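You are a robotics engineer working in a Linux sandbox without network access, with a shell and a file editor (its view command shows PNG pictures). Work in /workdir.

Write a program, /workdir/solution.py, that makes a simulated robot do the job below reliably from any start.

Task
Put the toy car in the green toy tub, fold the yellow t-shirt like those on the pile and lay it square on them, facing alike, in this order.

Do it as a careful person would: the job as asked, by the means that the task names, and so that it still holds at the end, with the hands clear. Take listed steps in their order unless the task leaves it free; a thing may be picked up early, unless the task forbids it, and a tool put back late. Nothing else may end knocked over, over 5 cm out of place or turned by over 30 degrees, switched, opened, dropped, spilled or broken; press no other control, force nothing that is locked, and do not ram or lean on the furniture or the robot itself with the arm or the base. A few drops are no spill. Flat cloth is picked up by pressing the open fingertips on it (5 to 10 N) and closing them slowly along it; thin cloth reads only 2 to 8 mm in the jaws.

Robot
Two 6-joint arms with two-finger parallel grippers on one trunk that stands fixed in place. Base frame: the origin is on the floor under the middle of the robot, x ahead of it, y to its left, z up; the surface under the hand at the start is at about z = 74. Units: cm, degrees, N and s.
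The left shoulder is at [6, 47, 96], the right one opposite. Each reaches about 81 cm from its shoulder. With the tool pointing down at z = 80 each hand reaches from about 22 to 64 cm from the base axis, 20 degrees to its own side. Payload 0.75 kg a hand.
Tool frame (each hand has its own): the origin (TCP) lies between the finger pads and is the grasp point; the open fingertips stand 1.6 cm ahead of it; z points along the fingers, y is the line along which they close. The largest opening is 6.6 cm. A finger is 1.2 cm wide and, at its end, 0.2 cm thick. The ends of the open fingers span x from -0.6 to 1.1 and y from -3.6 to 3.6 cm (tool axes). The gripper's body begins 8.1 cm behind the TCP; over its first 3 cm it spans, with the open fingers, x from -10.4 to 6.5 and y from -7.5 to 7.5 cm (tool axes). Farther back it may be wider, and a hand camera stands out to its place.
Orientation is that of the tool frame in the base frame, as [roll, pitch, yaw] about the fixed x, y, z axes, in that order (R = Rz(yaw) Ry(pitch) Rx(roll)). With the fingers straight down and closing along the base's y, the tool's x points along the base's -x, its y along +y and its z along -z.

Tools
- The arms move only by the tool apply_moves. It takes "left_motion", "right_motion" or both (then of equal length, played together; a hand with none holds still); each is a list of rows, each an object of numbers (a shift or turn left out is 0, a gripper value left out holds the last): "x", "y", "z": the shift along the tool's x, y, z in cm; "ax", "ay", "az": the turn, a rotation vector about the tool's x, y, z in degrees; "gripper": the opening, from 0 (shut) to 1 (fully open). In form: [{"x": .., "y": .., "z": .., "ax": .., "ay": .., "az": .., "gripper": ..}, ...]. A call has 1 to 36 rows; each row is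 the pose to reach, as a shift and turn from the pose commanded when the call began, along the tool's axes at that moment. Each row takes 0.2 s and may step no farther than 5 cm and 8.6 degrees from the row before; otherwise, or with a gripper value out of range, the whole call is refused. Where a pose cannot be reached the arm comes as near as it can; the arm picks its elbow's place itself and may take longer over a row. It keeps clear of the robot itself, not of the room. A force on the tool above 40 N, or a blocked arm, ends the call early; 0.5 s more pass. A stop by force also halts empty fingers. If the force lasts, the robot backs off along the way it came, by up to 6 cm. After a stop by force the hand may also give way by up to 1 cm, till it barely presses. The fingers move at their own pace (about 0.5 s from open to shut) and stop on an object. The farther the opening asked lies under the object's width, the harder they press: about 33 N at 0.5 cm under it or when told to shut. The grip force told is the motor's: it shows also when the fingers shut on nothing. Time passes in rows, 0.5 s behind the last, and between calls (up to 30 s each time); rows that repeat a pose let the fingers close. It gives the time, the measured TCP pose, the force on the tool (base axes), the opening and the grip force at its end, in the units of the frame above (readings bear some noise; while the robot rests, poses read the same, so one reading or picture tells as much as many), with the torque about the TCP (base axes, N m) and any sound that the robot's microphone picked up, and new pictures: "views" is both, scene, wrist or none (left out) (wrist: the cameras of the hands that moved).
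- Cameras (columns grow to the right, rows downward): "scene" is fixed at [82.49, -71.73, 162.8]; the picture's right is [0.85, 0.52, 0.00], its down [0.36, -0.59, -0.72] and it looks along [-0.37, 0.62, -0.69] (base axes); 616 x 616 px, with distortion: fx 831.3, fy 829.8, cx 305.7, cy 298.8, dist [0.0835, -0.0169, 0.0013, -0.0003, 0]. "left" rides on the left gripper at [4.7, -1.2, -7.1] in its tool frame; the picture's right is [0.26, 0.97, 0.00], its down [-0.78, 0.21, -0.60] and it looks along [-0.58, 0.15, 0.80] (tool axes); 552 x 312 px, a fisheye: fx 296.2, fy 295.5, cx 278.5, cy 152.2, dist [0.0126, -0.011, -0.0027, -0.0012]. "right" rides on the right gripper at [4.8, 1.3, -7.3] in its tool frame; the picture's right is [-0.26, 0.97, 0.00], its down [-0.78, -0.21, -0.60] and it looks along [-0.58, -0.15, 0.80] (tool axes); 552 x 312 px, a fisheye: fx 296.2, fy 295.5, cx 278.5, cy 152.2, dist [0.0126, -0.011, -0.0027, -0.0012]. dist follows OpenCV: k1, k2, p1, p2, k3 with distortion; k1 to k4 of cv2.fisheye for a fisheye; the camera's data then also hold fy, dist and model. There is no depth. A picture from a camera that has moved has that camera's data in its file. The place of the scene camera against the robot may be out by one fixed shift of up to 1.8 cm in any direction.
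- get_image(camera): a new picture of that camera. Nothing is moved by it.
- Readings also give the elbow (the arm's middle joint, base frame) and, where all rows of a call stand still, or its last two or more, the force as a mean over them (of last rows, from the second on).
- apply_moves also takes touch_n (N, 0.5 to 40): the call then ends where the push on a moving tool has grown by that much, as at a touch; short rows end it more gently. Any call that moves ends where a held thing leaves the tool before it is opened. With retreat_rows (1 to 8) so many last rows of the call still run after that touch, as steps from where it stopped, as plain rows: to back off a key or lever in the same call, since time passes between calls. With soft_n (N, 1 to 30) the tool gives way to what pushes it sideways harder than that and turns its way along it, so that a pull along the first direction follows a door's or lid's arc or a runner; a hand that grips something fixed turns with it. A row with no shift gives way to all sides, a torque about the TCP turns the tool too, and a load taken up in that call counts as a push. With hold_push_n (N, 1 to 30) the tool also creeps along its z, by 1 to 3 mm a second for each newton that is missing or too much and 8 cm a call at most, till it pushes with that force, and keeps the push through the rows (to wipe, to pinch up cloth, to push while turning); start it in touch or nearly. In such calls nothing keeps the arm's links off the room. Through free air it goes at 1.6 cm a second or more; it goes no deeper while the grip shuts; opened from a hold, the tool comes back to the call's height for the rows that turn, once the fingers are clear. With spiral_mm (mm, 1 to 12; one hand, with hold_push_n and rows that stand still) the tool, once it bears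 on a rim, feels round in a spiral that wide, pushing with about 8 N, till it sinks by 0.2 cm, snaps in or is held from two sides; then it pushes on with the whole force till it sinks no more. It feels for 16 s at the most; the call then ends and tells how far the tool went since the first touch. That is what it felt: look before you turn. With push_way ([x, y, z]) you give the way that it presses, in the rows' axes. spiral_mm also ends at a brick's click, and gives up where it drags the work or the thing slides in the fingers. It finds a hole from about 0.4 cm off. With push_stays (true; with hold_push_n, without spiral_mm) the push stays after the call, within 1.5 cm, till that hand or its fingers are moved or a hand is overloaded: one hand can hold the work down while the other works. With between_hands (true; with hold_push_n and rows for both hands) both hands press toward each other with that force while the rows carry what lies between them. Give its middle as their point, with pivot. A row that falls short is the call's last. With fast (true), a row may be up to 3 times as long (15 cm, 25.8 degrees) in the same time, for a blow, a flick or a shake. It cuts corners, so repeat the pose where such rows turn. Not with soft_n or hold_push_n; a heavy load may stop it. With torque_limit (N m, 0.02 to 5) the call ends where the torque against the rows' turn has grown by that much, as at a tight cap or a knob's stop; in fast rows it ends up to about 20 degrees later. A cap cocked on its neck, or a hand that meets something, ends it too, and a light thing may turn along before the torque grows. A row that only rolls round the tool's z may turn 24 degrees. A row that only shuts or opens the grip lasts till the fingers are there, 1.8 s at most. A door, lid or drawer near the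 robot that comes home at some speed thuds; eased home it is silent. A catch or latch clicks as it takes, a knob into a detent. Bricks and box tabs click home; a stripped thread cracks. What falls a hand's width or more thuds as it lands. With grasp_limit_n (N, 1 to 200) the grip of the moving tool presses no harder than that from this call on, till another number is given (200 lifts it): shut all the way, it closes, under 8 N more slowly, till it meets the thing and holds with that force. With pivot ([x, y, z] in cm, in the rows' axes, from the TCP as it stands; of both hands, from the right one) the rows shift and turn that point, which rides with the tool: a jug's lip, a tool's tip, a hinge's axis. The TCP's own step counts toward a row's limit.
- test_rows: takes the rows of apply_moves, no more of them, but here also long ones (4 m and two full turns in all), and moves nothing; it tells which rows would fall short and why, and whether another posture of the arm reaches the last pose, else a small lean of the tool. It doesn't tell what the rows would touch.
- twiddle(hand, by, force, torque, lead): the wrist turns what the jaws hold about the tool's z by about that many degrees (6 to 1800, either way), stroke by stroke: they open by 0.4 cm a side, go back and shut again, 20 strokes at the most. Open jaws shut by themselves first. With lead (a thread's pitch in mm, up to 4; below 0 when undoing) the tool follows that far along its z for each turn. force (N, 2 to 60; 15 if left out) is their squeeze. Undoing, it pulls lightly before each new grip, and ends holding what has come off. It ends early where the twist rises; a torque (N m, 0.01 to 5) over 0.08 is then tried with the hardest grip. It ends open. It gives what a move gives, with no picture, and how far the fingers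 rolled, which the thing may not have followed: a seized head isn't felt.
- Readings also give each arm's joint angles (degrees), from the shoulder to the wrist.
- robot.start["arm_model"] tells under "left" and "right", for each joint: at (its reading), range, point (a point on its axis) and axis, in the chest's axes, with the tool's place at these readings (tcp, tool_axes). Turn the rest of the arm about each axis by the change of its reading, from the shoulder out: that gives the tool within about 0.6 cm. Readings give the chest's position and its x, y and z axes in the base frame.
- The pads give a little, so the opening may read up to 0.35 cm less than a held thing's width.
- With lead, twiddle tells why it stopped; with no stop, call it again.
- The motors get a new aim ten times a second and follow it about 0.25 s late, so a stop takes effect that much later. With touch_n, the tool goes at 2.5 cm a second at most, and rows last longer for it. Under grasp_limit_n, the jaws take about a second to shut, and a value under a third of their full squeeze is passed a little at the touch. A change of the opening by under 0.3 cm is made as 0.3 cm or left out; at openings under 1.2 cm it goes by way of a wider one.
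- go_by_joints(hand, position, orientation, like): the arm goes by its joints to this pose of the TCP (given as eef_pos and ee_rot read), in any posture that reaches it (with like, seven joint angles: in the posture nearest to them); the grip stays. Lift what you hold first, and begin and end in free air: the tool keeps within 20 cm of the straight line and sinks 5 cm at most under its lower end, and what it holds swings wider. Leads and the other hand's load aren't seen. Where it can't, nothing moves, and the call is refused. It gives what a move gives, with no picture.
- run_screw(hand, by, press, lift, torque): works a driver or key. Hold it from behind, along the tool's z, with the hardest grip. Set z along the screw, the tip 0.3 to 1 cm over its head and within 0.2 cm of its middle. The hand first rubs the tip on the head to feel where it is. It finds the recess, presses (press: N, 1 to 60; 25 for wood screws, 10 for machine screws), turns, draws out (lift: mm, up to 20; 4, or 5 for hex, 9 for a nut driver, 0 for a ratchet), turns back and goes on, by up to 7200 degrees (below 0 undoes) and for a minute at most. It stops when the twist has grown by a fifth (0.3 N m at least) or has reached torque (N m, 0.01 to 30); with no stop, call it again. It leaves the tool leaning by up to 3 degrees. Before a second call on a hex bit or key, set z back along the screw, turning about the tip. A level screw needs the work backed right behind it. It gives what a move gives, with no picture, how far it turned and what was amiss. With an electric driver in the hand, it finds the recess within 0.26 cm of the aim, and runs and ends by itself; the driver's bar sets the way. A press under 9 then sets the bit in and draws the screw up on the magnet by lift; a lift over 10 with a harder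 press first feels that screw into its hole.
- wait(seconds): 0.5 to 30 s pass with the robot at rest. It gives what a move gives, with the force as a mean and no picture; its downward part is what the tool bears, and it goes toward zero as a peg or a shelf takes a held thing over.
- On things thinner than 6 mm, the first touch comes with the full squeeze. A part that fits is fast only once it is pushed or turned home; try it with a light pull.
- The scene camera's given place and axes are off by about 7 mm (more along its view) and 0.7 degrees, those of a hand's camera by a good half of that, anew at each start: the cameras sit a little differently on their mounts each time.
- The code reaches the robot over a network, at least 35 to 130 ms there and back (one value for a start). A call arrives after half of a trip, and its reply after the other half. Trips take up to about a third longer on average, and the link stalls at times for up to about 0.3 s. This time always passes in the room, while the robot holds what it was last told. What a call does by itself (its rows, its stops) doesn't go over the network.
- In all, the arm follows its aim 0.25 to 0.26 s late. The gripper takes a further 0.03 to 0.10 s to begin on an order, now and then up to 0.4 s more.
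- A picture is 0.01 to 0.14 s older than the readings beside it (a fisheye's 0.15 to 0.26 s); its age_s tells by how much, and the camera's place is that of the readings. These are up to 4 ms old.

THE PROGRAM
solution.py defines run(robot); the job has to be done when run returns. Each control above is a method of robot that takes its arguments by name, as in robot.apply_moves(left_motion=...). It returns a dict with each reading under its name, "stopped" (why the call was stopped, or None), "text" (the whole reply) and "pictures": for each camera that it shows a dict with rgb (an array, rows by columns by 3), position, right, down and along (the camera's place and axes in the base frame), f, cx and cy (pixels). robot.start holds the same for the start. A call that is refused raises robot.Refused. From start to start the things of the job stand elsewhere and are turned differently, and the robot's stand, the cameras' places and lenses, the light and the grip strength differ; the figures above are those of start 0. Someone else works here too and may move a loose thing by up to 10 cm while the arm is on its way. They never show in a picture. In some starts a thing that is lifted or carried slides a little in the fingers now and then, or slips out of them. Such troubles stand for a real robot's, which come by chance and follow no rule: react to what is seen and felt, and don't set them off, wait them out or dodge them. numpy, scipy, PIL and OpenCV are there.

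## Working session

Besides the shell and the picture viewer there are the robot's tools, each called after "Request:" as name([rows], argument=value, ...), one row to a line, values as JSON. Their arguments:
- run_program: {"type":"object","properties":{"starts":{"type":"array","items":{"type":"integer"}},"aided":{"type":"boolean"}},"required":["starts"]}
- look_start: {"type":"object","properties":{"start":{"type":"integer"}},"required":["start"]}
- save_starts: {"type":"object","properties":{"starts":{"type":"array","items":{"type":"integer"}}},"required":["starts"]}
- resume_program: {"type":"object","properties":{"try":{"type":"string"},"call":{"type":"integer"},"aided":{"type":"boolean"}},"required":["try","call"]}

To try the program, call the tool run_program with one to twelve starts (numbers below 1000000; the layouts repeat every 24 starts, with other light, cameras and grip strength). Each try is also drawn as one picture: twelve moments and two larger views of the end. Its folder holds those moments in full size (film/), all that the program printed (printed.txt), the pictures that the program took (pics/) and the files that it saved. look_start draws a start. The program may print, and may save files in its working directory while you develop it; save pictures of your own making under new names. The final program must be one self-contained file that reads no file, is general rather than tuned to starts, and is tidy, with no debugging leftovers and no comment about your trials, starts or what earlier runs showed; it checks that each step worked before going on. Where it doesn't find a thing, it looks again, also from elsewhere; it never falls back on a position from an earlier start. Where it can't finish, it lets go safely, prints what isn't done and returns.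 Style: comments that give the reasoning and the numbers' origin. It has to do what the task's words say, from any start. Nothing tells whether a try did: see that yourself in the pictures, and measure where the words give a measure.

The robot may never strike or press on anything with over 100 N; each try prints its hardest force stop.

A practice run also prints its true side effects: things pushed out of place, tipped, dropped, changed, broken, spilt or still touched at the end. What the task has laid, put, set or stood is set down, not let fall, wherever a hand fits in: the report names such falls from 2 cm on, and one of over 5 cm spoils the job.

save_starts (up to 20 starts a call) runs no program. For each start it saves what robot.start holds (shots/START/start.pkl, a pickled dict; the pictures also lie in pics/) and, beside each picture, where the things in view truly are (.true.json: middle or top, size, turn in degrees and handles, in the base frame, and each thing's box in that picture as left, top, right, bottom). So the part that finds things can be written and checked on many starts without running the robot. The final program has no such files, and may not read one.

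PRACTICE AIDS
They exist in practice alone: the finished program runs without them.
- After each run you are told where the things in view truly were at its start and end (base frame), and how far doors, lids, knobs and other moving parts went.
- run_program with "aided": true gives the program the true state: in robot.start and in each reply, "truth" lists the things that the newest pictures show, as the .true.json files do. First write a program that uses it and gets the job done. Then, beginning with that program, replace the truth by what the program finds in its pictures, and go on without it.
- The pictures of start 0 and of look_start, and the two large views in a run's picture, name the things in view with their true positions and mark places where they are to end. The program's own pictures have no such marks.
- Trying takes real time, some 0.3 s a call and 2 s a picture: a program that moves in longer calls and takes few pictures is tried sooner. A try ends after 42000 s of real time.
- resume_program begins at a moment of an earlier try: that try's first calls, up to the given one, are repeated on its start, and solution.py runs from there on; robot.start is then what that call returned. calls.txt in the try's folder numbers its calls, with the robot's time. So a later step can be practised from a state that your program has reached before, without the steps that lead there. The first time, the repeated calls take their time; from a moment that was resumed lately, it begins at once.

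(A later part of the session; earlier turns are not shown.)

```bash
cd /workdir && wc -l dev/src/*.py
```

```text
  130 dev/src/a_geometry.py
  252 dev/src/b_arm.py
  186 dev/src/c_vision.py
  153 dev/src/d_car.py
  348 dev/src/e_shirt.py
   35 dev/src/f_run.py
   45 dev/src/z_dev.py
 1149 total
```

```bash
cd /workdir && cat dev/src/e_shirt.py
```

```text
# ---------------------------------------------------------------- the shirt

CLOTH = TABLE + 0.25        # top of the flat shirt
PLY = 0.08                  # what one ply adds to the opening of the shut jaws
# The flat shirt's outline as measured on it: `a` from the middle of the hem, `b` across.
SHIRT = mirrored([(0, 0), (0, 16.62), (26.4, 16.6), (24.9, 20.5), (34.3, 26.4), (39.85, 16.7),
                  (44.3, 6.3), (45.1, 5.45), (43.8, 2.9), (43.55, 0)])
SLEEVES = {-1: SHIRT[2:6], 1: SHIRT[14:18]}     # by side: -1 is right, 1 is left
COLLAR = SHIRT[6:14]
# The outline of a shirt of the pile, about its middle, with the collar at the far end.
FOLDED = mirrored([(-10.85, 0), (-10.65, 5.5), (-10.1, 7.7), (-9, 8.3), (0, 8.8), (8, 8.95), (9.15, 8.2),
                   (10, 6), (10.85, 5), (10.15, 3), (9.85, 0)])
STATIONS = np.arange(2.0, 41.0, 4.0)            # where along the shirt its side edges are measured


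def side_profile(edge, frame, side, stations):
    """How far out the cloth reaches on that side at each station; nan where it isn't seen."""
    points, normals = frame.local(edge[0]), edge[1] @ frame.axes.T
    points = points[(side * normals[:, 1] > 0.4) & (np.abs(points[:, 1]) < 32)]
    groups = [side * points[np.abs(points[:, 0] - a) < 2, 1] for a in stations]
    return np.array([np.percentile(group, 75) if len(group) > 3 else np.nan for group in groups])


def end_of(edge, frame, way, across=(0, 7)):
    """Where the cloth ends toward `way` (1 far, -1 near) in a band of |b|; nan if it isn't seen."""
    points, normals = frame.local(edge[0]), edge[1] @ frame.axes.T
    band = (np.abs(points[:, 1]) >= across[0]) & (np.abs(points[:, 1]) <= across[1])
    ends = points[(way * normals[:, 0] > 0.5) & band & (np.abs(points[:, 0] - 22) < 45), 0]
    return float(np.median(ends)) if len(ends) > 5 else np.nan


def centred(edge, frame, stations):
    """The frame moved onto the line midway between the two side edges."""
    for _ in range(2):
        middle = (side_profile(edge, frame, 1, stations) - side_profile(edge, frame, -1, stations)) / 2
        seen = np.isfinite(middle)
        if seen.sum() >= 3:
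            slope, offset = theilslopes(middle[seen], stations[seen])[:2]
            frame = frame.moved(0, offset, np.degrees(np.arctan(slope)))
    return frame


def enclosing(points, yaw):
    """The smallest rectangle about the points that lies within 40 degrees of `yaw`: the frame
    at its middle, its length and its width."""
    def box(frame):
        low, high = np.percentile(frame.local(points), [0.5, 99.5], axis=0)     # without strays
        return frame.moved(*(low + high) / 2), *(high - low)

    return min((box(Frame([0, 0], yaw + turn)) for turn in np.arange(-40, 40, 0.5)), key=lambda b: b[1] * b[2])


class ShirtJob:
    """Folds the shirt and lays it on the pile."""

    PINCH = 4.5     # opening for a pinch: narrower ones often take only the upper of the two plies
    MARGIN = 0.8    # the outer fingertip stands this far inside the edge; both have to be on cloth
    REACH = 69.0    # how far from the shoulder the leaning hand can pinch on the table

    def __init__(self, arm, scene, shirt):
        self.arm, self.scene, self.shirt = arm, scene, shirt
        self.outline = SHIRT        # the part of the outline that still lies as it is known
        self.pile = self.right_fold = self.size = None

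    def run(self):
        self.find_pile()
        self.fold_side(-1)
        self.draw_near()
        self.fold_side(1)
        self.fold_hem()
        self.find_pile()
        self.line_up()
        self.page_turn()
        self.inspect()

    # -- looking

    def find_pile(self):
        """The pile's frame: at its middle, `a` toward the collar."""
        views = [self.scene.picture(), self.arm.picture()]
        frame, view = PILE.locate(self.arm, views + SURVEY_VIEWS, 44)
        edge = seen_edge([view], "blue", PILE.height)
        # The collar's end is hollow: its tips stand 0.8 beyond the back of the neck.
        hollow = [end_of(edge, frame, way, (3.5, 6)) - end_of(edge, frame, way, (0, 2.5)) for way in (1, -1)]
        self.pile, share = register(FOLDED, edge, frame.moved(0, 0, 0 if sum(hollow) > 0 else 180), 3.0)
        log('PILE', self.pile.origin, self.pile.yaw, share, np.array(hollow)); dev_truth('folded blue t-shirt')  #DEV
        dev_top('pile', view, self.pile, (-17, 17, -17, 17), PILE.height, .1, MARKS)  #DEV

    def look_at(self, a, b, distance=50.0):
        return self.arm.look(self.shirt.at(a, b), self.shirt.yaw, distance, 12)

    def track(self, *views):
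        """Follow the shirt's sliding. Returns its seen edge."""
        edge = seen_edge(views, "yellow", CLOTH + 0.1)
        fit = register(self.outline, edge, self.shirt)
        if fit[1] < 0.4:            # someone may have moved it, by up to 10 cm
            fit = max([fit] + [register(self.outline, edge, self.shirt.moved(*7 * heading(way)[:2]))
                               for way in range(0, 360, 45)], key=lambda fit: fit[1])
        self.shirt = fit[0]
        log('TRACK', self.shirt.origin, self.shirt.yaw, fit[1]); dev_truth('yellow t-shirt', self.shirt)  #DEV
        return edge

    # -- handling cloth

    def set_on(self, point, yaw, opening, force, roll=0.0):
        """Press the open fingertips on the cloth, the jaws closing across the azimuth `yaw`."""
        arm = self.arm
        tip, axes = arm.level_stance(point + 0.4 * UP, yaw, roll)
        arm.travel(arm.raised((tip, axes), tip[2] + 4), opening=opening)
        arm.move((tip + 0.3 * UP, axes), step=2, rest=1)
        aim = tip + 0.3 * UP + arm.shortfall(tip) * [1, 1, 0]
        # The push builds up with a time constant of about a second, and not while the jaws shut.
        arm.move((aim, axes), rest=9, **arm.pushing(force))

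    def holds(self):
        """Empty jaws read 0, and each ply of cloth in them 0.08."""
        return self.arm.opening() > PLY

    def pinch(self, point, yaw, opening, plies, force=6, roll=0.0):
        """Pinch up a ridge of cloth. Returns where the fingertips stood, or lets go and returns
        None if the jaws hold fewer than `plies`."""
        arm = self.arm
        self.set_on(point, yaw, opening, force, roll)
        if not arm.stay(6, opening=0, grasp_limit_n=30, **arm.pushing(force)):
            arm.stay(4)             # the rising ridge can be taken for a lost grip, which ends the call
        tip, axes = arm.pose()[0], arm.goal()[1]
        arm.move((np.append(arm.goal()[0][:2], tip[2] + 1.5), axes), step=1)
        for _ in range(2):          # jaws that dragged on the table stop short: shut them anew
            if arm.squeeze() < 15:
                arm.stay(1, opening=0.55)
                arm.stay(2, opening=0)
        log('PINCH off', tip - point, arm.opening(), arm.squeeze())  #DEV
        if arm.opening() > (plies - 0.7) * PLY:
            return tip
        self.let_go(4.0)
        return None

    def lead(self, poses, step=2.0, turn=7.0):
        """Lead the held cloth through the poses. Returns whether it is still held."""
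        for _ in range(3):
            if self.arm.move(*poses, step=step, turn=turn) or not self.holds():
                break
            here = self.arm.pose()[0]
            nearest = int(np.argmin([np.linalg.norm(tip - here) for tip, _ in poses]))
            poses = poses[min(nearest + 1, len(poses) - 1):]
        return self.holds()

    def let_go(self, opening=3.0):
        """Open, and draw the fingers off along their length."""
        arm = self.arm
        arm.stay(3, opening=opening)
        tip, axes = arm.goal()
        way = [arm.tilted(tip - back * axes[:, 2] + up * UP, axes, 58.5)[1] for back, up in ((4, 0), (4, 4))]
        arm.move(*[pose for pose in way if pose], step=2)

    def slide(self, wanted, touch, turn, force=4):
        """Press the open fingertips on the point `touch` (a, b, height) of the shirt and slide
        it along the table into the frame `wanted`. The jaws close across its azimuth plus `turn`."""
        arm, frame = self.arm, self.shirt
        self.set_on(frame.at(*touch), frame.yaw + turn, JAWS, force)
        grip = frame.local(arm.pose()[0])
        slack = arm.goal()[0] - frame.at(*grip)
        shift, swing = wanted.origin - frame.origin, wrap(wanted.yaw - frame.yaw)
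        frames = [Frame(frame.origin + shift * t, frame.yaw + swing * t) for t in np.linspace(0, 1, 5)[1:]]
        way = [arm.level_stance(place.at(*grip) + slack, place.yaw + turn) for place in frames]
        arm.move(*way, step=1.2, turn=3, rest=1, **arm.pushing(force))
        tip, axes = arm.goal()
        log('short', arm.shortfall(wanted.at(*grip)))  #DEV
        arm.move((tip + arm.shortfall(wanted.at(*grip)) * [1, 1, 0], axes), step=0.6, rest=1, **arm.pushing(force))
        arm.move(arm.raised((arm.pose()[0], axes), TABLE + 7), step=1.5)
        self.shirt = wanted

    def turn_over(self, start, end, height, yaws, roll):
        """The poses of an arch from `start` to `end`, along which the hand yaws and rolls."""
        return [self.arm.stance(start + (end - start) * t + UP * height * min(1, 1.15 * np.sin(np.pi * t)),
                                yaws[0] + (yaws[1] - yaws[0]) * t, roll * min(1, 1.3 * t))
                for t in np.linspace(0, 1, 13)[2:]]

    # -- folding

    def fold_side(self, side):
        """Turn the hem's corner over, then lead the sleeve across, which takes the side along.
        Each look shows which of the two still lies out."""
        for tries in range(8):
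            view = self.look_at(19, 4 if side < 0 else 0)
            edge = self.track(view)
            profile = side_profile(edge, self.shirt, side, STATIONS)
            hem, sleeve = np.nanmax([0, *profile[:2]]), np.nanmax([0, *profile[6:]])
            log('PROFILE', side, profile.round(1).tolist()); dev_top('side%d' % side, view, self.shirt)  #DEV
            self.outline = SHIRT[6:] if side < 0 else np.vstack([self.right_fold, COLLAR])
            if hem > 12.5 or tries == 0:    # folded parts end at 9; narrower flaps than 4 cm unroll
                self.turn_corner(side, hem if 12.5 < hem < 15.5 else SHIRT[-2, 1])
            elif sleeve > 15 or self.sleeve_lies_out(side, view):
                self.turn_sleeve(side, view)
            else:
                break
        else:
            raise Unfinished("the shirt's %s side could not be folded" % ("left" if side > 0 else "right"))
        if side < 0:
            seen = np.isfinite(profile)
            self.right_fold = np.vstack([(0, 0), (0, 1 - profile[seen][0]), np.c_[STATIONS, -profile][seen]])
            self.outline = np.vstack([self.right_fold, SHIRT[6:]])

    def sleeve_lies_out(self, side, view):
        votes = Plan([view], "yellow", CLOTH, self.shirt.moved(33, side * 18), (4, 3), 0.5).votes
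        return (votes > 0).sum() > (votes < 0).sum()

    def turn_corner(self, side, edge):
        """Turn the corner of the hem, which reaches out to `edge`, onto the back."""
        shirt, a = self.shirt, P['ca', side]
        start = self.pinch(shirt.at(a, side * (edge - self.MARGIN - self.PINCH / 2)), shirt.yaw, self.PINCH, 4)
        if start is not None:
            end = shirt.at(a, side * P['cb', side], TABLE + 2 + (P['cr', side] > 50))
            self.lead(self.turn_over(start, end, 3, (shirt.yaw, shirt.yaw), side * P['cr', side]), step=1.5)
            self.let_go()

    def turn_sleeve(self, side, overview):
        edge = self.track(overview, self.look_at(32, side * 15, 38))
        sleeve, share = register(SLEEVES[side], edge, self.shirt)
        log('SLEEVE', self.shirt.local(sleeve.at(30, side * 23)), sleeve.yaw - self.shirt.yaw, share)  #DEV
        low, high, width = *np.abs(SHIRT[3:5]), P['sw', side]
        for along in np.arange(P['sa', side], 0.35, -0.05):       # nearer the armpit if the arm is too short
            cuff = Frame(low + along * (high - low), azimuth(high - low))
            grasp, inner = cuff.at(0, -self.MARGIN - width / 2), cuff.at(0, -self.MARGIN - width)
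            point = sleeve.at(grasp[0], side * grasp[1])
            if np.linalg.norm((point - self.arm.shoulder)[:2]) < self.REACH + 1:
                break
        log('ALONG', along, np.linalg.norm((point - self.arm.shoulder)[:2]))  #DEV
        start = self.pinch(point, sleeve.yaw + side * cuff.yaw, width, 4)
        if start is not None:
            end = self.shirt.at(inner[0] + P['da', side], side * (2 * P['bf', side] - inner[1]), TABLE + 2.2 + (P['sr', side] > 50))
            yaws = self.shirt.yaw + side * cuff.yaw * np.array([1, -1])
            self.lead(self.turn_over(start, end, P['hk', side] * np.linalg.norm(end - start) / 2, yaws, side * P['sr', side]))
            self.let_go()

    def draw_near(self):
        """Slide the shirt to the right until its left cuff is in reach, or the pile is near.
        The hand draws at the folded edge, level with the shirt's middle: pushed cloth buckles."""
        for _ in range(2):
            cuff = (self.shirt.at(32, 22) - self.arm.shoulder)[:2]
            needed = cuff[1] - np.sqrt(max(self.REACH ** 2 - cuff[0] ** 2, 0))
            corners = self.shirt.local([self.pile.at(a, b) for a, b in FOLDED])
            room = -corners[:, 1].max() - PILE.width / 2 - 3.5
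            log('DRAG needed', needed, 'room', room)  #DEV
            way = min(needed, room)
            if way < 2.5:
                return
            self.slide(Frame(self.shirt.origin - [0, way], self.shirt.yaw), (21.2, -6.5, CLOTH), 90)
            self.track(self.look_at(19, 4))

    def measure_strip(self):
        """Put the shirt's frame on the axis of the folded strip. Returns how far off its neck is."""
        view = self.look_at(17, 0)
        edge = seen_edge([view], "yellow", CLOTH + 0.2)
        strip = centred(edge, self.shirt, STATIONS)
        hem, neck = end_of(edge, strip, -1, (0, 4)), end_of(edge, strip, 1, (0, 3))
        if np.isnan(hem + neck):
            raise Unfinished("the ends of the folded strip were not seen")
        self.shirt = strip.moved(hem, 0)
        log('STRIP', self.shirt.origin, strip.yaw, 'neck', neck - hem, 'width', (side_profile(edge, self.shirt, 1, STATIONS) + side_profile(edge, self.shirt, -1, STATIONS)).round(1).tolist()); dev_top('strip', view, self.shirt); dev_truth('yellow t-shirt', self.shirt)  #DEV
        return neck - hem

    def fold_hem(self):
        """Lead the hem up to the collar."""
        arm, bite = self.arm, P['ha']
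        for _ in range(5):
            neck, strip = self.measure_strip(), self.shirt
            crowded = STAND[0] + 9.3 + P['ht'] / 6 - strip.at(bite, 0)[0]     # room for the gripper's body
            if crowded > 0:
                self.slide(strip.moved(crowded + 1, 0), (30, 0, TABLE + 1), 0)
                continue
            start = self.pinch(strip.at(bite, 0), strip.yaw + 90, JAWS, 4, 7, -P['ht'])
            if start is not None:
                break
            bite += 1.0
        else:
            raise Unfinished("the hem could not be pinched")
        goal, yaw = neck - P['hd'] - bite, strip.yaw + 90
        pull = np.linalg.norm((strip.at(goal, 0) - arm.shoulder)[:2]) - P['hp']
        pull = float(np.clip(min(pull, start[0] - 27, 14), 0, None))
        log('PULL', pull)  #DEV
        if pull > 1:
            self.lead([arm.stance(start + 2 * UP - d * strip.ahead, yaw) for d in (0, pull)], step=1.5)
            start, strip = start - pull * strip.ahead, strip.moved(-pull, 0)
        end = strip.at(goal, P['hb'], TABLE + 3)
        length, height = np.linalg.norm(end - start), P['hh']
        self.lead([arm.stance(start + (end - start) * t + UP * min(height, 1.15 * height * np.sin(np.pi * t), 1.3 * t * length),
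                              yaw, P['hr'] * min(1, 5 * t), 90) for t in np.linspace(0, 1, 17)[1:]], step=1.5)
        self.let_go()
        log('SLID', strip.local(TRUTH['yellow t-shirt']['neck'])[0] - neck if TRUTH else 0)  #DEV
        self.shirt = strip.moved(32, 0)

    def measure_packet(self, height, name='packet'):
        """Find the folded shirt: its frame then lies at its middle. Returns its length and width."""
        view = self.arm.look(self.shirt.at(0, 0, height), self.shirt.yaw, 44, 5)
        self.shirt, length, width = enclosing(seen_edge([view], "yellow", height)[0], self.shirt.yaw)
        log('PACKET', self.shirt.origin, self.shirt.yaw, 'size', length, width); dev_truth('yellow t-shirt', self.shirt)  #DEV
        dev_top(name, view, self.shirt, (-18, 18, -18, 18), height, .1)  #DEV
        return length, width

    def line_up(self):
        """Slide the packet until it lies beside the pile, like the left page of an open book."""
        for tries_left in (3, 2, 1, 0):
            length, width = self.size = self.measure_packet(TABLE + 1, 'packet' if tries_left == 3 else 'lined')
            wanted, packet = self.pile.moved(length / 2 - 11.2, P['D']), self.shirt
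            turn = wrap(wanted.yaw - packet.yaw)
            log('LINE', wanted.local(packet.origin), -turn)  #DEV
            if not tries_left or (np.all(np.abs(wanted.local(packet.origin)) < [0.8, 2.0]) and abs(turn) < 3):
                return
            self.slide(wanted, (-4.5, 0, TABLE + 1.2), 0)

    def bite_edge(self):
        """Take both halves of the packet by its left edge. Returns where, and how far from the fold."""
        along, inward, tilt = P['ga'], P['gb'], P['gt']
        for _ in range(4):
            length, width = self.size
            start = self.pinch(self.shirt.at(along - length / 2, width / 2 - inward, TABLE + 1.5), self.shirt.yaw, JAWS, 7, 7, -tilt)
            if start is not None:
                return start, along, inward
            along, inward, tilt = along - 1.2, min(inward + 0.7, 2.7), 8
            self.line_up()
        raise Unfinished("the folded shirt could not be pinched")

    def page_turn(self):
        """Bite the packet's left edge and turn it over onto the pile, like a page."""
        arm, pile = self.arm, self.pile
        start, along, inward = self.bite_edge()
        a, b = pile.local(start)
        far = -self.size[1] / 2 + P['be'] + 0.7 * (inward - 1.3)
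        marks = [(b, 3, 0), (b - 4, 8, 30), (b - 12, P['z1'], 55), (6, P['z2'], 55), (-1, P['z3'], 55), (far, P['ze'], 55), (far + P['back'] + .01, 7.5, 55)]
        way = [arm.stance(pile.at(a + (along - 11.2 - a) * min(1, k / 3), b, TABLE + z), pile.yaw, roll, 8) for k, (b, z, roll) in enumerate(marks)]
        log('ROLLS', [round(np.degrees(np.arcsin(w[1][:, 2] @ pile.left))) for w in way])  #DEV
        self.lead(way, step=1.5)
        log('END off', pile.local(arm.pose()[0]), arm.pose()[0][2] - TABLE, arm.opening())  #DEV
        # The lower finger stays where it is as the jaws open, lest it drag the lower half out.
        tip, axes = arm.goal()
        tip = tip + 1.6 * np.sign(axes[2, 1]) * axes[:, 1]
        arm.move((tip, axes), opening=4.0, step=1.2, rest=2)
        arm.move(arm.raised((tip - 1.5 * pile.left, axes), tip[2] + 6), step=2)
        self.shirt = pile

    def inspect(self):
        length, width = self.measure_packet(TABLE + 5.2, 'laid')
        corners = self.pile.local([self.shirt.at(a * length / 2, b * width / 2) for a in (-1, 1) for b in (-1, 1)])
        log('RESULT', self.pile.local(self.shirt.origin), wrap(self.shirt.yaw - self.pile.yaw), 'size', length, width, 'corners', (np.abs(corners) - [11, 9]).round(1).tolist()); dev_truth('folded blue t-shirt')  #DEV
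        dev_top('end', self.arm.picture(), self.pile, (-18, 18, -18, 18), TABLE + 5.2, .1, MARKS)  #DEV
        dev_side('side', self.arm.look(self.pile.at(0, 0, TABLE + 5), self.pile.yaw - 70, 30, 66), self.pile.at(0, 0, TABLE + 4), 16)  #DEV
```

```bash
cd /workdir && cat dev/src/a_geometry.py dev/src/b_arm.py
```

```text
"""Put the toy car in the tub, fold the yellow t-shirt and lay it on the pile.

The left hand moves the car. The right hand does all the cloth work, since it alone
reaches both the shirt and the pile. The shirt lies face down, so its sides and then
its hem are folded onto its back, and the packet is turned over on its way to the pile.
Lengths are in cm and angles in degrees.
"""
import cv2
import numpy as np
from scipy.optimize import least_squares
from scipy.spatial.transform import Rotation
from scipy.stats import theilslopes

UP = np.array([0.0, 0.0, 1.0])
TABLE = 74.0        # height of the work top, from the robot's description
TIP = 1.6           # the fingertips stand this far ahead of the TCP
JAWS = 6.6          # the largest opening
# Corners of the gripper's body and of the open fingers' ends in the tool's axes, from the fingertips.
HAND = np.array([(x, y, -8.1 - TIP) for x in (-10.4, 6.5) for y in (-7.5, 7.5)] + [(0, -3.6, 0), (0, 3.6, 0)])
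STAND = 18.2, 87.0  # the robot keeps its hands out of the space behind this x and under this z


class Unfinished(Exception):
    """A step could not be done; the message tells why."""


# ---------------------------------------------------------------- geometry

def unit(vector):
    vector = np.asarray(vector, float)
    return vector / np.linalg.norm(vector)


def wrap(angle, period=360.0):
    return (angle + period / 2) % period - period / 2


def heading(yaw):
    return np.array([np.cos(np.radians(yaw)), np.sin(np.radians(yaw)), 0.0])


def azimuth(vector):
    return np.degrees(np.arctan2(vector[1], vector[0]))


def turned(rotvec):
    return Rotation.from_rotvec(rotvec).as_matrix()


def spin(axis, angle):
    return turned(unit(axis) * np.radians(angle))


def tool(yaw, lean=0.0, roll=0.0):
    """Tool axes with the fingers down and the jaws closing across the azimuth `yaw`.

    `lean` points the fingers toward that azimuth, `roll` toward its left.
    """
    return spin(UP, yaw) @ spin([1, 0, 0], roll) @ spin([0, -1, 0], lean) @ np.diag([-1.0, 1.0, -1.0])


class Frame:
    """A flat frame on the table: `a` runs along the azimuth `yaw`, `b` to its left."""

    def __init__(self, origin, yaw):
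        self.origin = np.array(origin[:2], float)
        self.yaw = wrap(yaw)
        self.ahead, self.left = heading(yaw), heading(yaw + 90)
        self.axes = np.array([self.ahead[:2], self.left[:2]])

    def at(self, a, b, z=TABLE):
        return np.append(self.origin + np.array([a, b]) @ self.axes, z)

    def local(self, points):
        return (np.asarray(points)[..., :2] - self.origin) @ self.axes.T

    def moved(self, a, b, turn=0.0):
        return Frame(self.at(a, b), self.yaw + turn)


def mirrored(half):
    """The closed outline, counter-clockwise, whose left half (b >= 0) is given from near to far."""
    half = np.array(half, float)
    return np.vstack([half * [1, -1], half[::-1]])


def segments(chain):
    """Starts, spans and outward normals of the pieces of a counter-clockwise chain of points."""
    starts, spans = chain[:-1], np.diff(chain, axis=0)
    real = np.linalg.norm(spans, axis=1) > 1e-6
    starts, spans = starts[real], spans[real]
    return starts, spans, spans[:, ::-1] * [1, -1] / np.linalg.norm(spans, axis=1)[:, None]


def nearest_pieces(chain, points, normals):
    """For each edge point: distance to the nearest piece that faces its way, that piece's
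    normal, and the offset along this normal."""
    starts, spans, outward = segments(chain)
    offsets = points[:, None] - starts
    share = np.clip((offsets * spans).sum(2) / (spans ** 2).sum(1), 0, 1)
    distance = np.linalg.norm(offsets - share[..., None] * spans, axis=2)
    distance[normals @ outward.T < 0.7] += 100.0        # over 45 degrees apart: another edge
    rows, piece = np.arange(len(points)), distance.argmin(1)
    return distance[rows, piece], outward[piece], (offsets[rows, piece] * outward[piece]).sum(1)


def register(chain, edge, frame, gate=5.0):
    """Shift and turn `frame` until `chain` lies on the seen edge.

    Returns the frame and the share of the chain's length that has seen edge on it.
    """
    points, normals = edge
    if len(points) < 10:
        return frame, 0.0
    middle = chain.mean(0)
    for reach in np.geomspace(gate, 0.8, 12):           # narrow the gate as the fit settles
        local = frame.local(points)
        distance, outward, offset = nearest_pieces(chain, local, normals @ frame.axes.T)
        weight = (distance < reach) / (1 + (2 * offset / reach) ** 2)
        lever = local - middle
        slopes = np.c_[outward, lever[:, 0] * outward[:, 1] - lever[:, 1] * outward[:, 0]]
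        damping = np.diag([2.0, 2.0, 100.0])            # what no edge shows stays as it was
        a, b, turn = np.linalg.solve(slopes.T * weight @ slopes + damping, slopes.T @ (weight * offset))
        frame = frame.moved(*(middle + [a, b]), np.degrees(turn)).moved(*-middle)
    starts, spans, _ = segments(chain)
    marks = np.vstack([start + span * np.arange(0, 1, 0.5 / np.linalg.norm(span))[:, None]
                       for start, span in zip(starts, spans)])
    gaps = np.linalg.norm(marks[:, None] - frame.local(points), axis=2).min(1)
    return frame, float((gaps < 0.8).mean())


# ---------------------------------------------------------------- arms

class Arm:
    """One arm. Poses are (fingertip point, tool axes) as they truly are in the room.

    The readings come from the motors and are some degrees off. `fault` holds the offsets of
    the six joints, the hand camera's shift and turn on its mount, and a shift of the whole
    arm; `calibrate` finds them, and every pose is converted with them.
    """

    # How large these faults are expected to be. The wrist's are the "2 to 6 degrees" of the
    # robot's description; the others keep the fingertips within its "some millimetres".
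    spread = np.array([0.7, 0.7, 1.0, 2.5, 3.0, 3.0] + [0.3] * 3 + [0.4] * 3 + [0.35, 0.35, 0.7])

    def __init__(self, robot, side):
        self.robot, self.side, self.reply = robot, side, robot.start
        model = robot.start["arm_model"][side]
        joints = np.array(model["point"], float)
        self.shoulder = joints[1] + robot.start["chest position"]
        self.upper = np.linalg.norm(joints[3] - joints[1])
        self.fore = np.linalg.norm(joints[5] - joints[3])
        self.hand = np.linalg.norm(model["tcp"] - joints[5]) + TIP
        self.fault = np.zeros(15)
        self.aim = self.reading()       # rows count from the commanded pose, so keep track of it
        self.grip = 1.0
        tip, axes = self.aim
        self.lens = axes.T @ (robot.start["pictures"][side]["position"] - tip)
        # The joints' offsets leave the fingertips about right in the middle of the work space.
        middle = np.array([45.0, self.shoulder[1] / 2, 85.0])
        _, hinges, pivots = self.posture(middle, tool(0))
        self.neutral = np.cross(hinges, middle - pivots).T

    # -- kinematics

    def posture(self, tip, axes):
        """(span to the wrist, forearm roll, wrist pitch, hand roll), joint axes, points on them."""
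        wrist = tip - self.hand * axes[:, 2]
        out = wrist - self.shoulder
        span = np.linalg.norm(out)
        level = unit(out * [1, 1, 0])
        across = np.cross(UP, level)
        cosine = (self.upper ** 2 + span ** 2 - self.fore ** 2) / (2 * self.upper * span)
        rise = np.arcsin(out[2] / span) + np.arccos(np.clip(cosine, -1, 1))
        elbow = self.shoulder + self.upper * (np.cos(rise) * level + np.sin(rise) * UP)
        fore, fingers = unit(wrist - elbow), axes[:, 2]
        hinge = unit(np.cross(fore, fingers) + 1e-9 * across)
        angles = np.degrees([np.arctan2(np.cross(across, hinge) @ fore, across @ hinge),
                             np.arccos(np.clip(fore @ fingers, -1, 1)),
                             np.arctan2(np.cross(hinge, axes[:, 1]) @ fingers, hinge @ axes[:, 1])])
        return ((span, *angles), np.array([UP, across, across, fore, hinge, fingers]),
                np.array([self.shoulder, self.shoulder, elbow, wrist, wrist, wrist]))

    def gain(self, pose, camera=None):
        """The matrix from `fault` to the shift and turn of the fingertips, or of the camera."""
        _, hinges, pivots = self.posture(*pose)
        point = pose[0] if camera is None else camera
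        gain = np.zeros((6, 15))
        gain[:3, :6] = np.radians(np.cross(hinges, point - pivots).T - self.neutral)
        gain[3:, :6] = np.radians(hinges.T)
        gain[:3, 12:] = np.eye(3)
        if camera is not None:
            gain[:3, 6:9], gain[3:, 9:12] = pose[1], np.radians(pose[1])
        return gain

    def convert(self, pose, sign):
        """From a pose as read to the true one (sign 1), or back (sign -1)."""
        error = sign * self.gain(pose) @ self.fault
        return pose[0] + error[:3], turned(error[3:]) @ pose[1]

    def reaches(self, tip, axes, span=58.0):
        """Whether the pose is well inside the joints' ranges. The arm is 60.6 long to the
        wrist; near that stretch it sags, and its reckoned force nears the 40 N stop."""
        (length, fore_roll, pitch, hand_roll), _, _ = self.posture(*self.convert((tip, axes), -1))
        body = tip + HAND @ axes.T
        on_stand = np.any((body[:, 0] < STAND[0]) & (body[:, 2] < STAND[1]))
        return (14 < length < span and 12 < pitch < 118 and abs(fore_roll) < 140 and abs(hand_roll) < 165
                and not on_stand)

    def tilted(self, tip, axes, span=58.0):
        """The least lean from or toward the shoulder that brings the pose in reach, and that pose."""
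        across = heading(azimuth(tip - self.shoulder) - 90)
        for lean in sorted(range(-44, 90, 2), key=abs):
            if self.reaches(tip, spin(across, lean) @ axes, span):
                return abs(lean), (tip, spin(across, lean) @ axes)
        return np.inf, None

    def stance(self, tip, yaw, roll=0.0, lean=46):
        """The pose at `tip`, leaning no more than the reach asks. Far out, the hand gives up
        its roll rather than lean by more than `lean` degrees."""
        options = []
        for share in np.linspace(1, 0, 11 if roll else 2):
            options.append(self.tilted(tip, tool(yaw, 0, roll * share), 58.5 - 0.5 * share))
            if options[-1][0] <= lean:
                break
        pose = min(options, key=lambda option: option[0])[1]
        if pose is None:
            raise Unfinished("the %s hand doesn't reach %s" % (self.side, np.round(tip)))
        return pose

    def level_stance(self, tip, yaw, roll=0.0):
        """As `stance`, with both fingertips at one height; if need be the jaws give up some of
        their yaw for it. Beyond 45 degrees of lean the gripper's body would near the table."""
        radial = wrap(azimuth(tip - self.shoulder) - yaw, 180)
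        for share in np.linspace(0, 1, 5):
            for lean in sorted(range(-44, 45, 2), key=abs):
                axes = tool(yaw + share * radial, lean, roll)
                if self.reaches(tip, axes, 58 + share):
                    return tip, axes
        raise Unfinished("the %s hand doesn't reach %s" % (self.side, np.round(tip)))

    # -- readings

    def reading(self):
        axes = Rotation.from_euler("xyz", self.reply[self.side + "_ee_rot"], degrees=True).as_matrix()
        return np.array(self.reply[self.side + "_eef_pos"], float) + TIP * axes[:, 2], axes

    def pose(self):
        return self.convert(self.reading(), 1)

    def goal(self):
        return self.convert(self.aim, 1)

    def opening(self):
        return self.reply[self.side + "_opening"]

    def squeeze(self):
        return self.reply[self.side + "_grasp_force"]

    # -- moves

    def send(self, poses, **options):
        """One call through poses given as read. Returns whether it ran to its end."""
        tip, axes = self.aim
        rows = []
        for point, turn in poses:
            shift = axes.T @ (point - tip) - TIP * (axes.T @ turn[:, 2] - UP)
            rotvec = np.degrees(Rotation.from_matrix(axes.T @ turn).as_rotvec())
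            values = [*shift, *rotvec, self.grip]
            rows.append(dict(zip(("x", "y", "z", "ax", "ay", "az", "gripper"), map(float, values))))
        self.reply = self.robot.apply_moves(**{self.side + "_motion": rows}, **options)
        dev_call(self, poses[-1], options)  #DEV
        self.aim = poses[-1]
        if self.reply["stopped"] or "out of reach" in self.reply["text"]:
            self.aim = self.reading()
            return False
        if "hold_push_n" in options:    # the aim has crept to about 0.8 under the hand
            self.aim = np.append(self.aim[0][:2], self.reading()[0][2] - 0.8), self.aim[1]
        return True

    def move(self, *poses, opening=None, step=4.0, turn=7.0, rest=0, **options):
        """Go through the poses on straight lines, by `step` cm and `turn` degrees a row at most."""
        if opening is not None:
            self.grip = min(1.0, opening / JAWS)
        rows, (tip, axes) = [], self.aim
        for pose in poses:
            to_tip, to_axes = self.convert(pose, -1)
            rotvec = Rotation.from_matrix(axes.T @ to_axes).as_rotvec()
            count = int(np.ceil(max(np.linalg.norm(to_tip - tip) / step,
                                    np.degrees(np.linalg.norm(rotvec)) / turn, 1e-6)))
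            rows += [(tip + (to_tip - tip) * k, axes @ turned(rotvec * k))
                     for k in np.arange(1, count + 1) / count]
            tip, axes = to_tip, to_axes
        rows += [(tip, axes)] * rest
        return all(self.send(rows[i:i + 36], **options) for i in range(0, len(rows), 36))

    def stay(self, rows, opening=None, **options):
        return self.move(opening=opening, rest=rows, **options)

    def pushing(self, force):
        """The options for a push straight down."""
        return dict(hold_push_n=force, push_way=[float(v) for v in self.aim[1].T @ -UP])

    def shortfall(self, tip):
        """What friction and sag have left between the fingertips and `tip`."""
        return tip - self.pose()[0]

    def travel(self, pose, opening=None):
        """Go to a pose through free air: first up, then over, then down."""
        clear = TABLE + 10.0            # over the tub, the pile and the robot's own stand
        for _ in range(3):              # friction alone can set off a force stop
            start, way = self.goal(), []
            if np.linalg.norm((pose[0] - start[0])[:2]) > 3 or np.trace(pose[1].T @ start[1]) < 2.5:
                first, last = (self.raised(end, max(clear, end[0][2])) for end in (start, pose))
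                way = [first] * int(start[0][2] < clear - 1) + [self.midway(first, last), last]
            if self.move(*way, pose, opening=opening, rest=1):
                return
        raise Unfinished("the %s arm is blocked: %s" % (self.side, self.reply["stopped"]))

    def midway(self, first, last):
        """The pose between two, with the hand's roll halfway: its joint can't pass 180 degrees."""
        tip, fingers = (first[0] + last[0]) / 2, unit(first[1][:, 2] + last[1][:, 2])
        axes = Rotation.align_vectors([fingers, first[1][:, 1]], [UP, [0, 1, 0]], [1e4, 1])[0].as_matrix()
        rolls = [self.posture(*pose)[0][3] for pose in (first, last, (tip, axes))]
        return tip, axes @ spin(UP, (rolls[0] + rolls[1]) / 2 - rolls[2])

    def raised(self, pose, height):
        """The pose lifted to `height`, and drawn toward the shoulder if that keeps it in reach."""
        tip = np.append(pose[0][:2], height)
        inward = unit((self.shoulder - tip) * [1, 1, 0])
        back = next((d for d in range(10) if self.reaches(tip + d * inward, pose[1], 58.5)), 0)
        return tip + back * inward, pose[1]

    # -- looking

    def look(self, target, yaw, distance, slant=0.0):
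        """A picture with `target` between the open fingertips, from about `distance` away and
        `slant` degrees off the vertical, or as near to that as the arm reaches."""
        sight = unit(-self.lens)
        offset = np.degrees(np.arctan2(-sight[0], sight[2]))
        wishes = sorted((nearer + 0.4 * abs(more) + 0.1 * abs(swing), nearer, more, swing)
                        for nearer in np.arange(0, distance / 3, 2)
                        for more in range(-20, 45, 4) for swing in (0, -25, 25))
        for _, nearer, more, swing in wishes:
            axes = tool(yaw + swing, slant + more - offset)
            tip = target - axes @ sight * (distance - nearer - np.linalg.norm(self.lens))
            if tip[0] > STAND[0] + 4 and self.reaches(tip, axes, 57.0):
                self.travel((tip, axes), opening=JAWS)
                # A push leaves the commanded height uncertain; here it is seen free of load.
                self.aim = self.aim[0] + 0.5 * UP * (self.reading()[0] - self.aim[0]), self.aim[1]
                return self.picture()
        raise Unfinished("the %s hand can't look at %s" % (self.side, np.round(target)))

    def picture(self):
        reply = self.robot.get_image(camera=self.side)
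        dev_picture(self, reply)  #DEV
        return self.view(reply)

    def view(self, reply):
        picture = reply["pictures"][self.side]
        return View(picture, self, self.gain(self.reading(), np.array(picture["position"])))

    def park(self):
        self.travel(self.stance(np.array([32.0, 0.8 * self.shoulder[1], TABLE + 24]), 0), opening=JAWS)


class SceneCamera:
    """The fixed camera; `fault` is its shift (up to 1.8 + 0.7 cm) and turn (0.7 degrees)."""

    spread = np.array([1.3] * 3 + [0.6] * 3)

    def __init__(self, robot):
        self.robot, self.fault = robot, np.zeros(6)

    def picture(self):
        reply = self.robot.get_image(camera="scene")
        dev_picture(None, reply)  #DEV
        return self.view(reply)

    def view(self, reply):
        return View(reply["pictures"]["scene"], self, np.diag([1.0] * 3 + [np.radians(1)] * 3))
```

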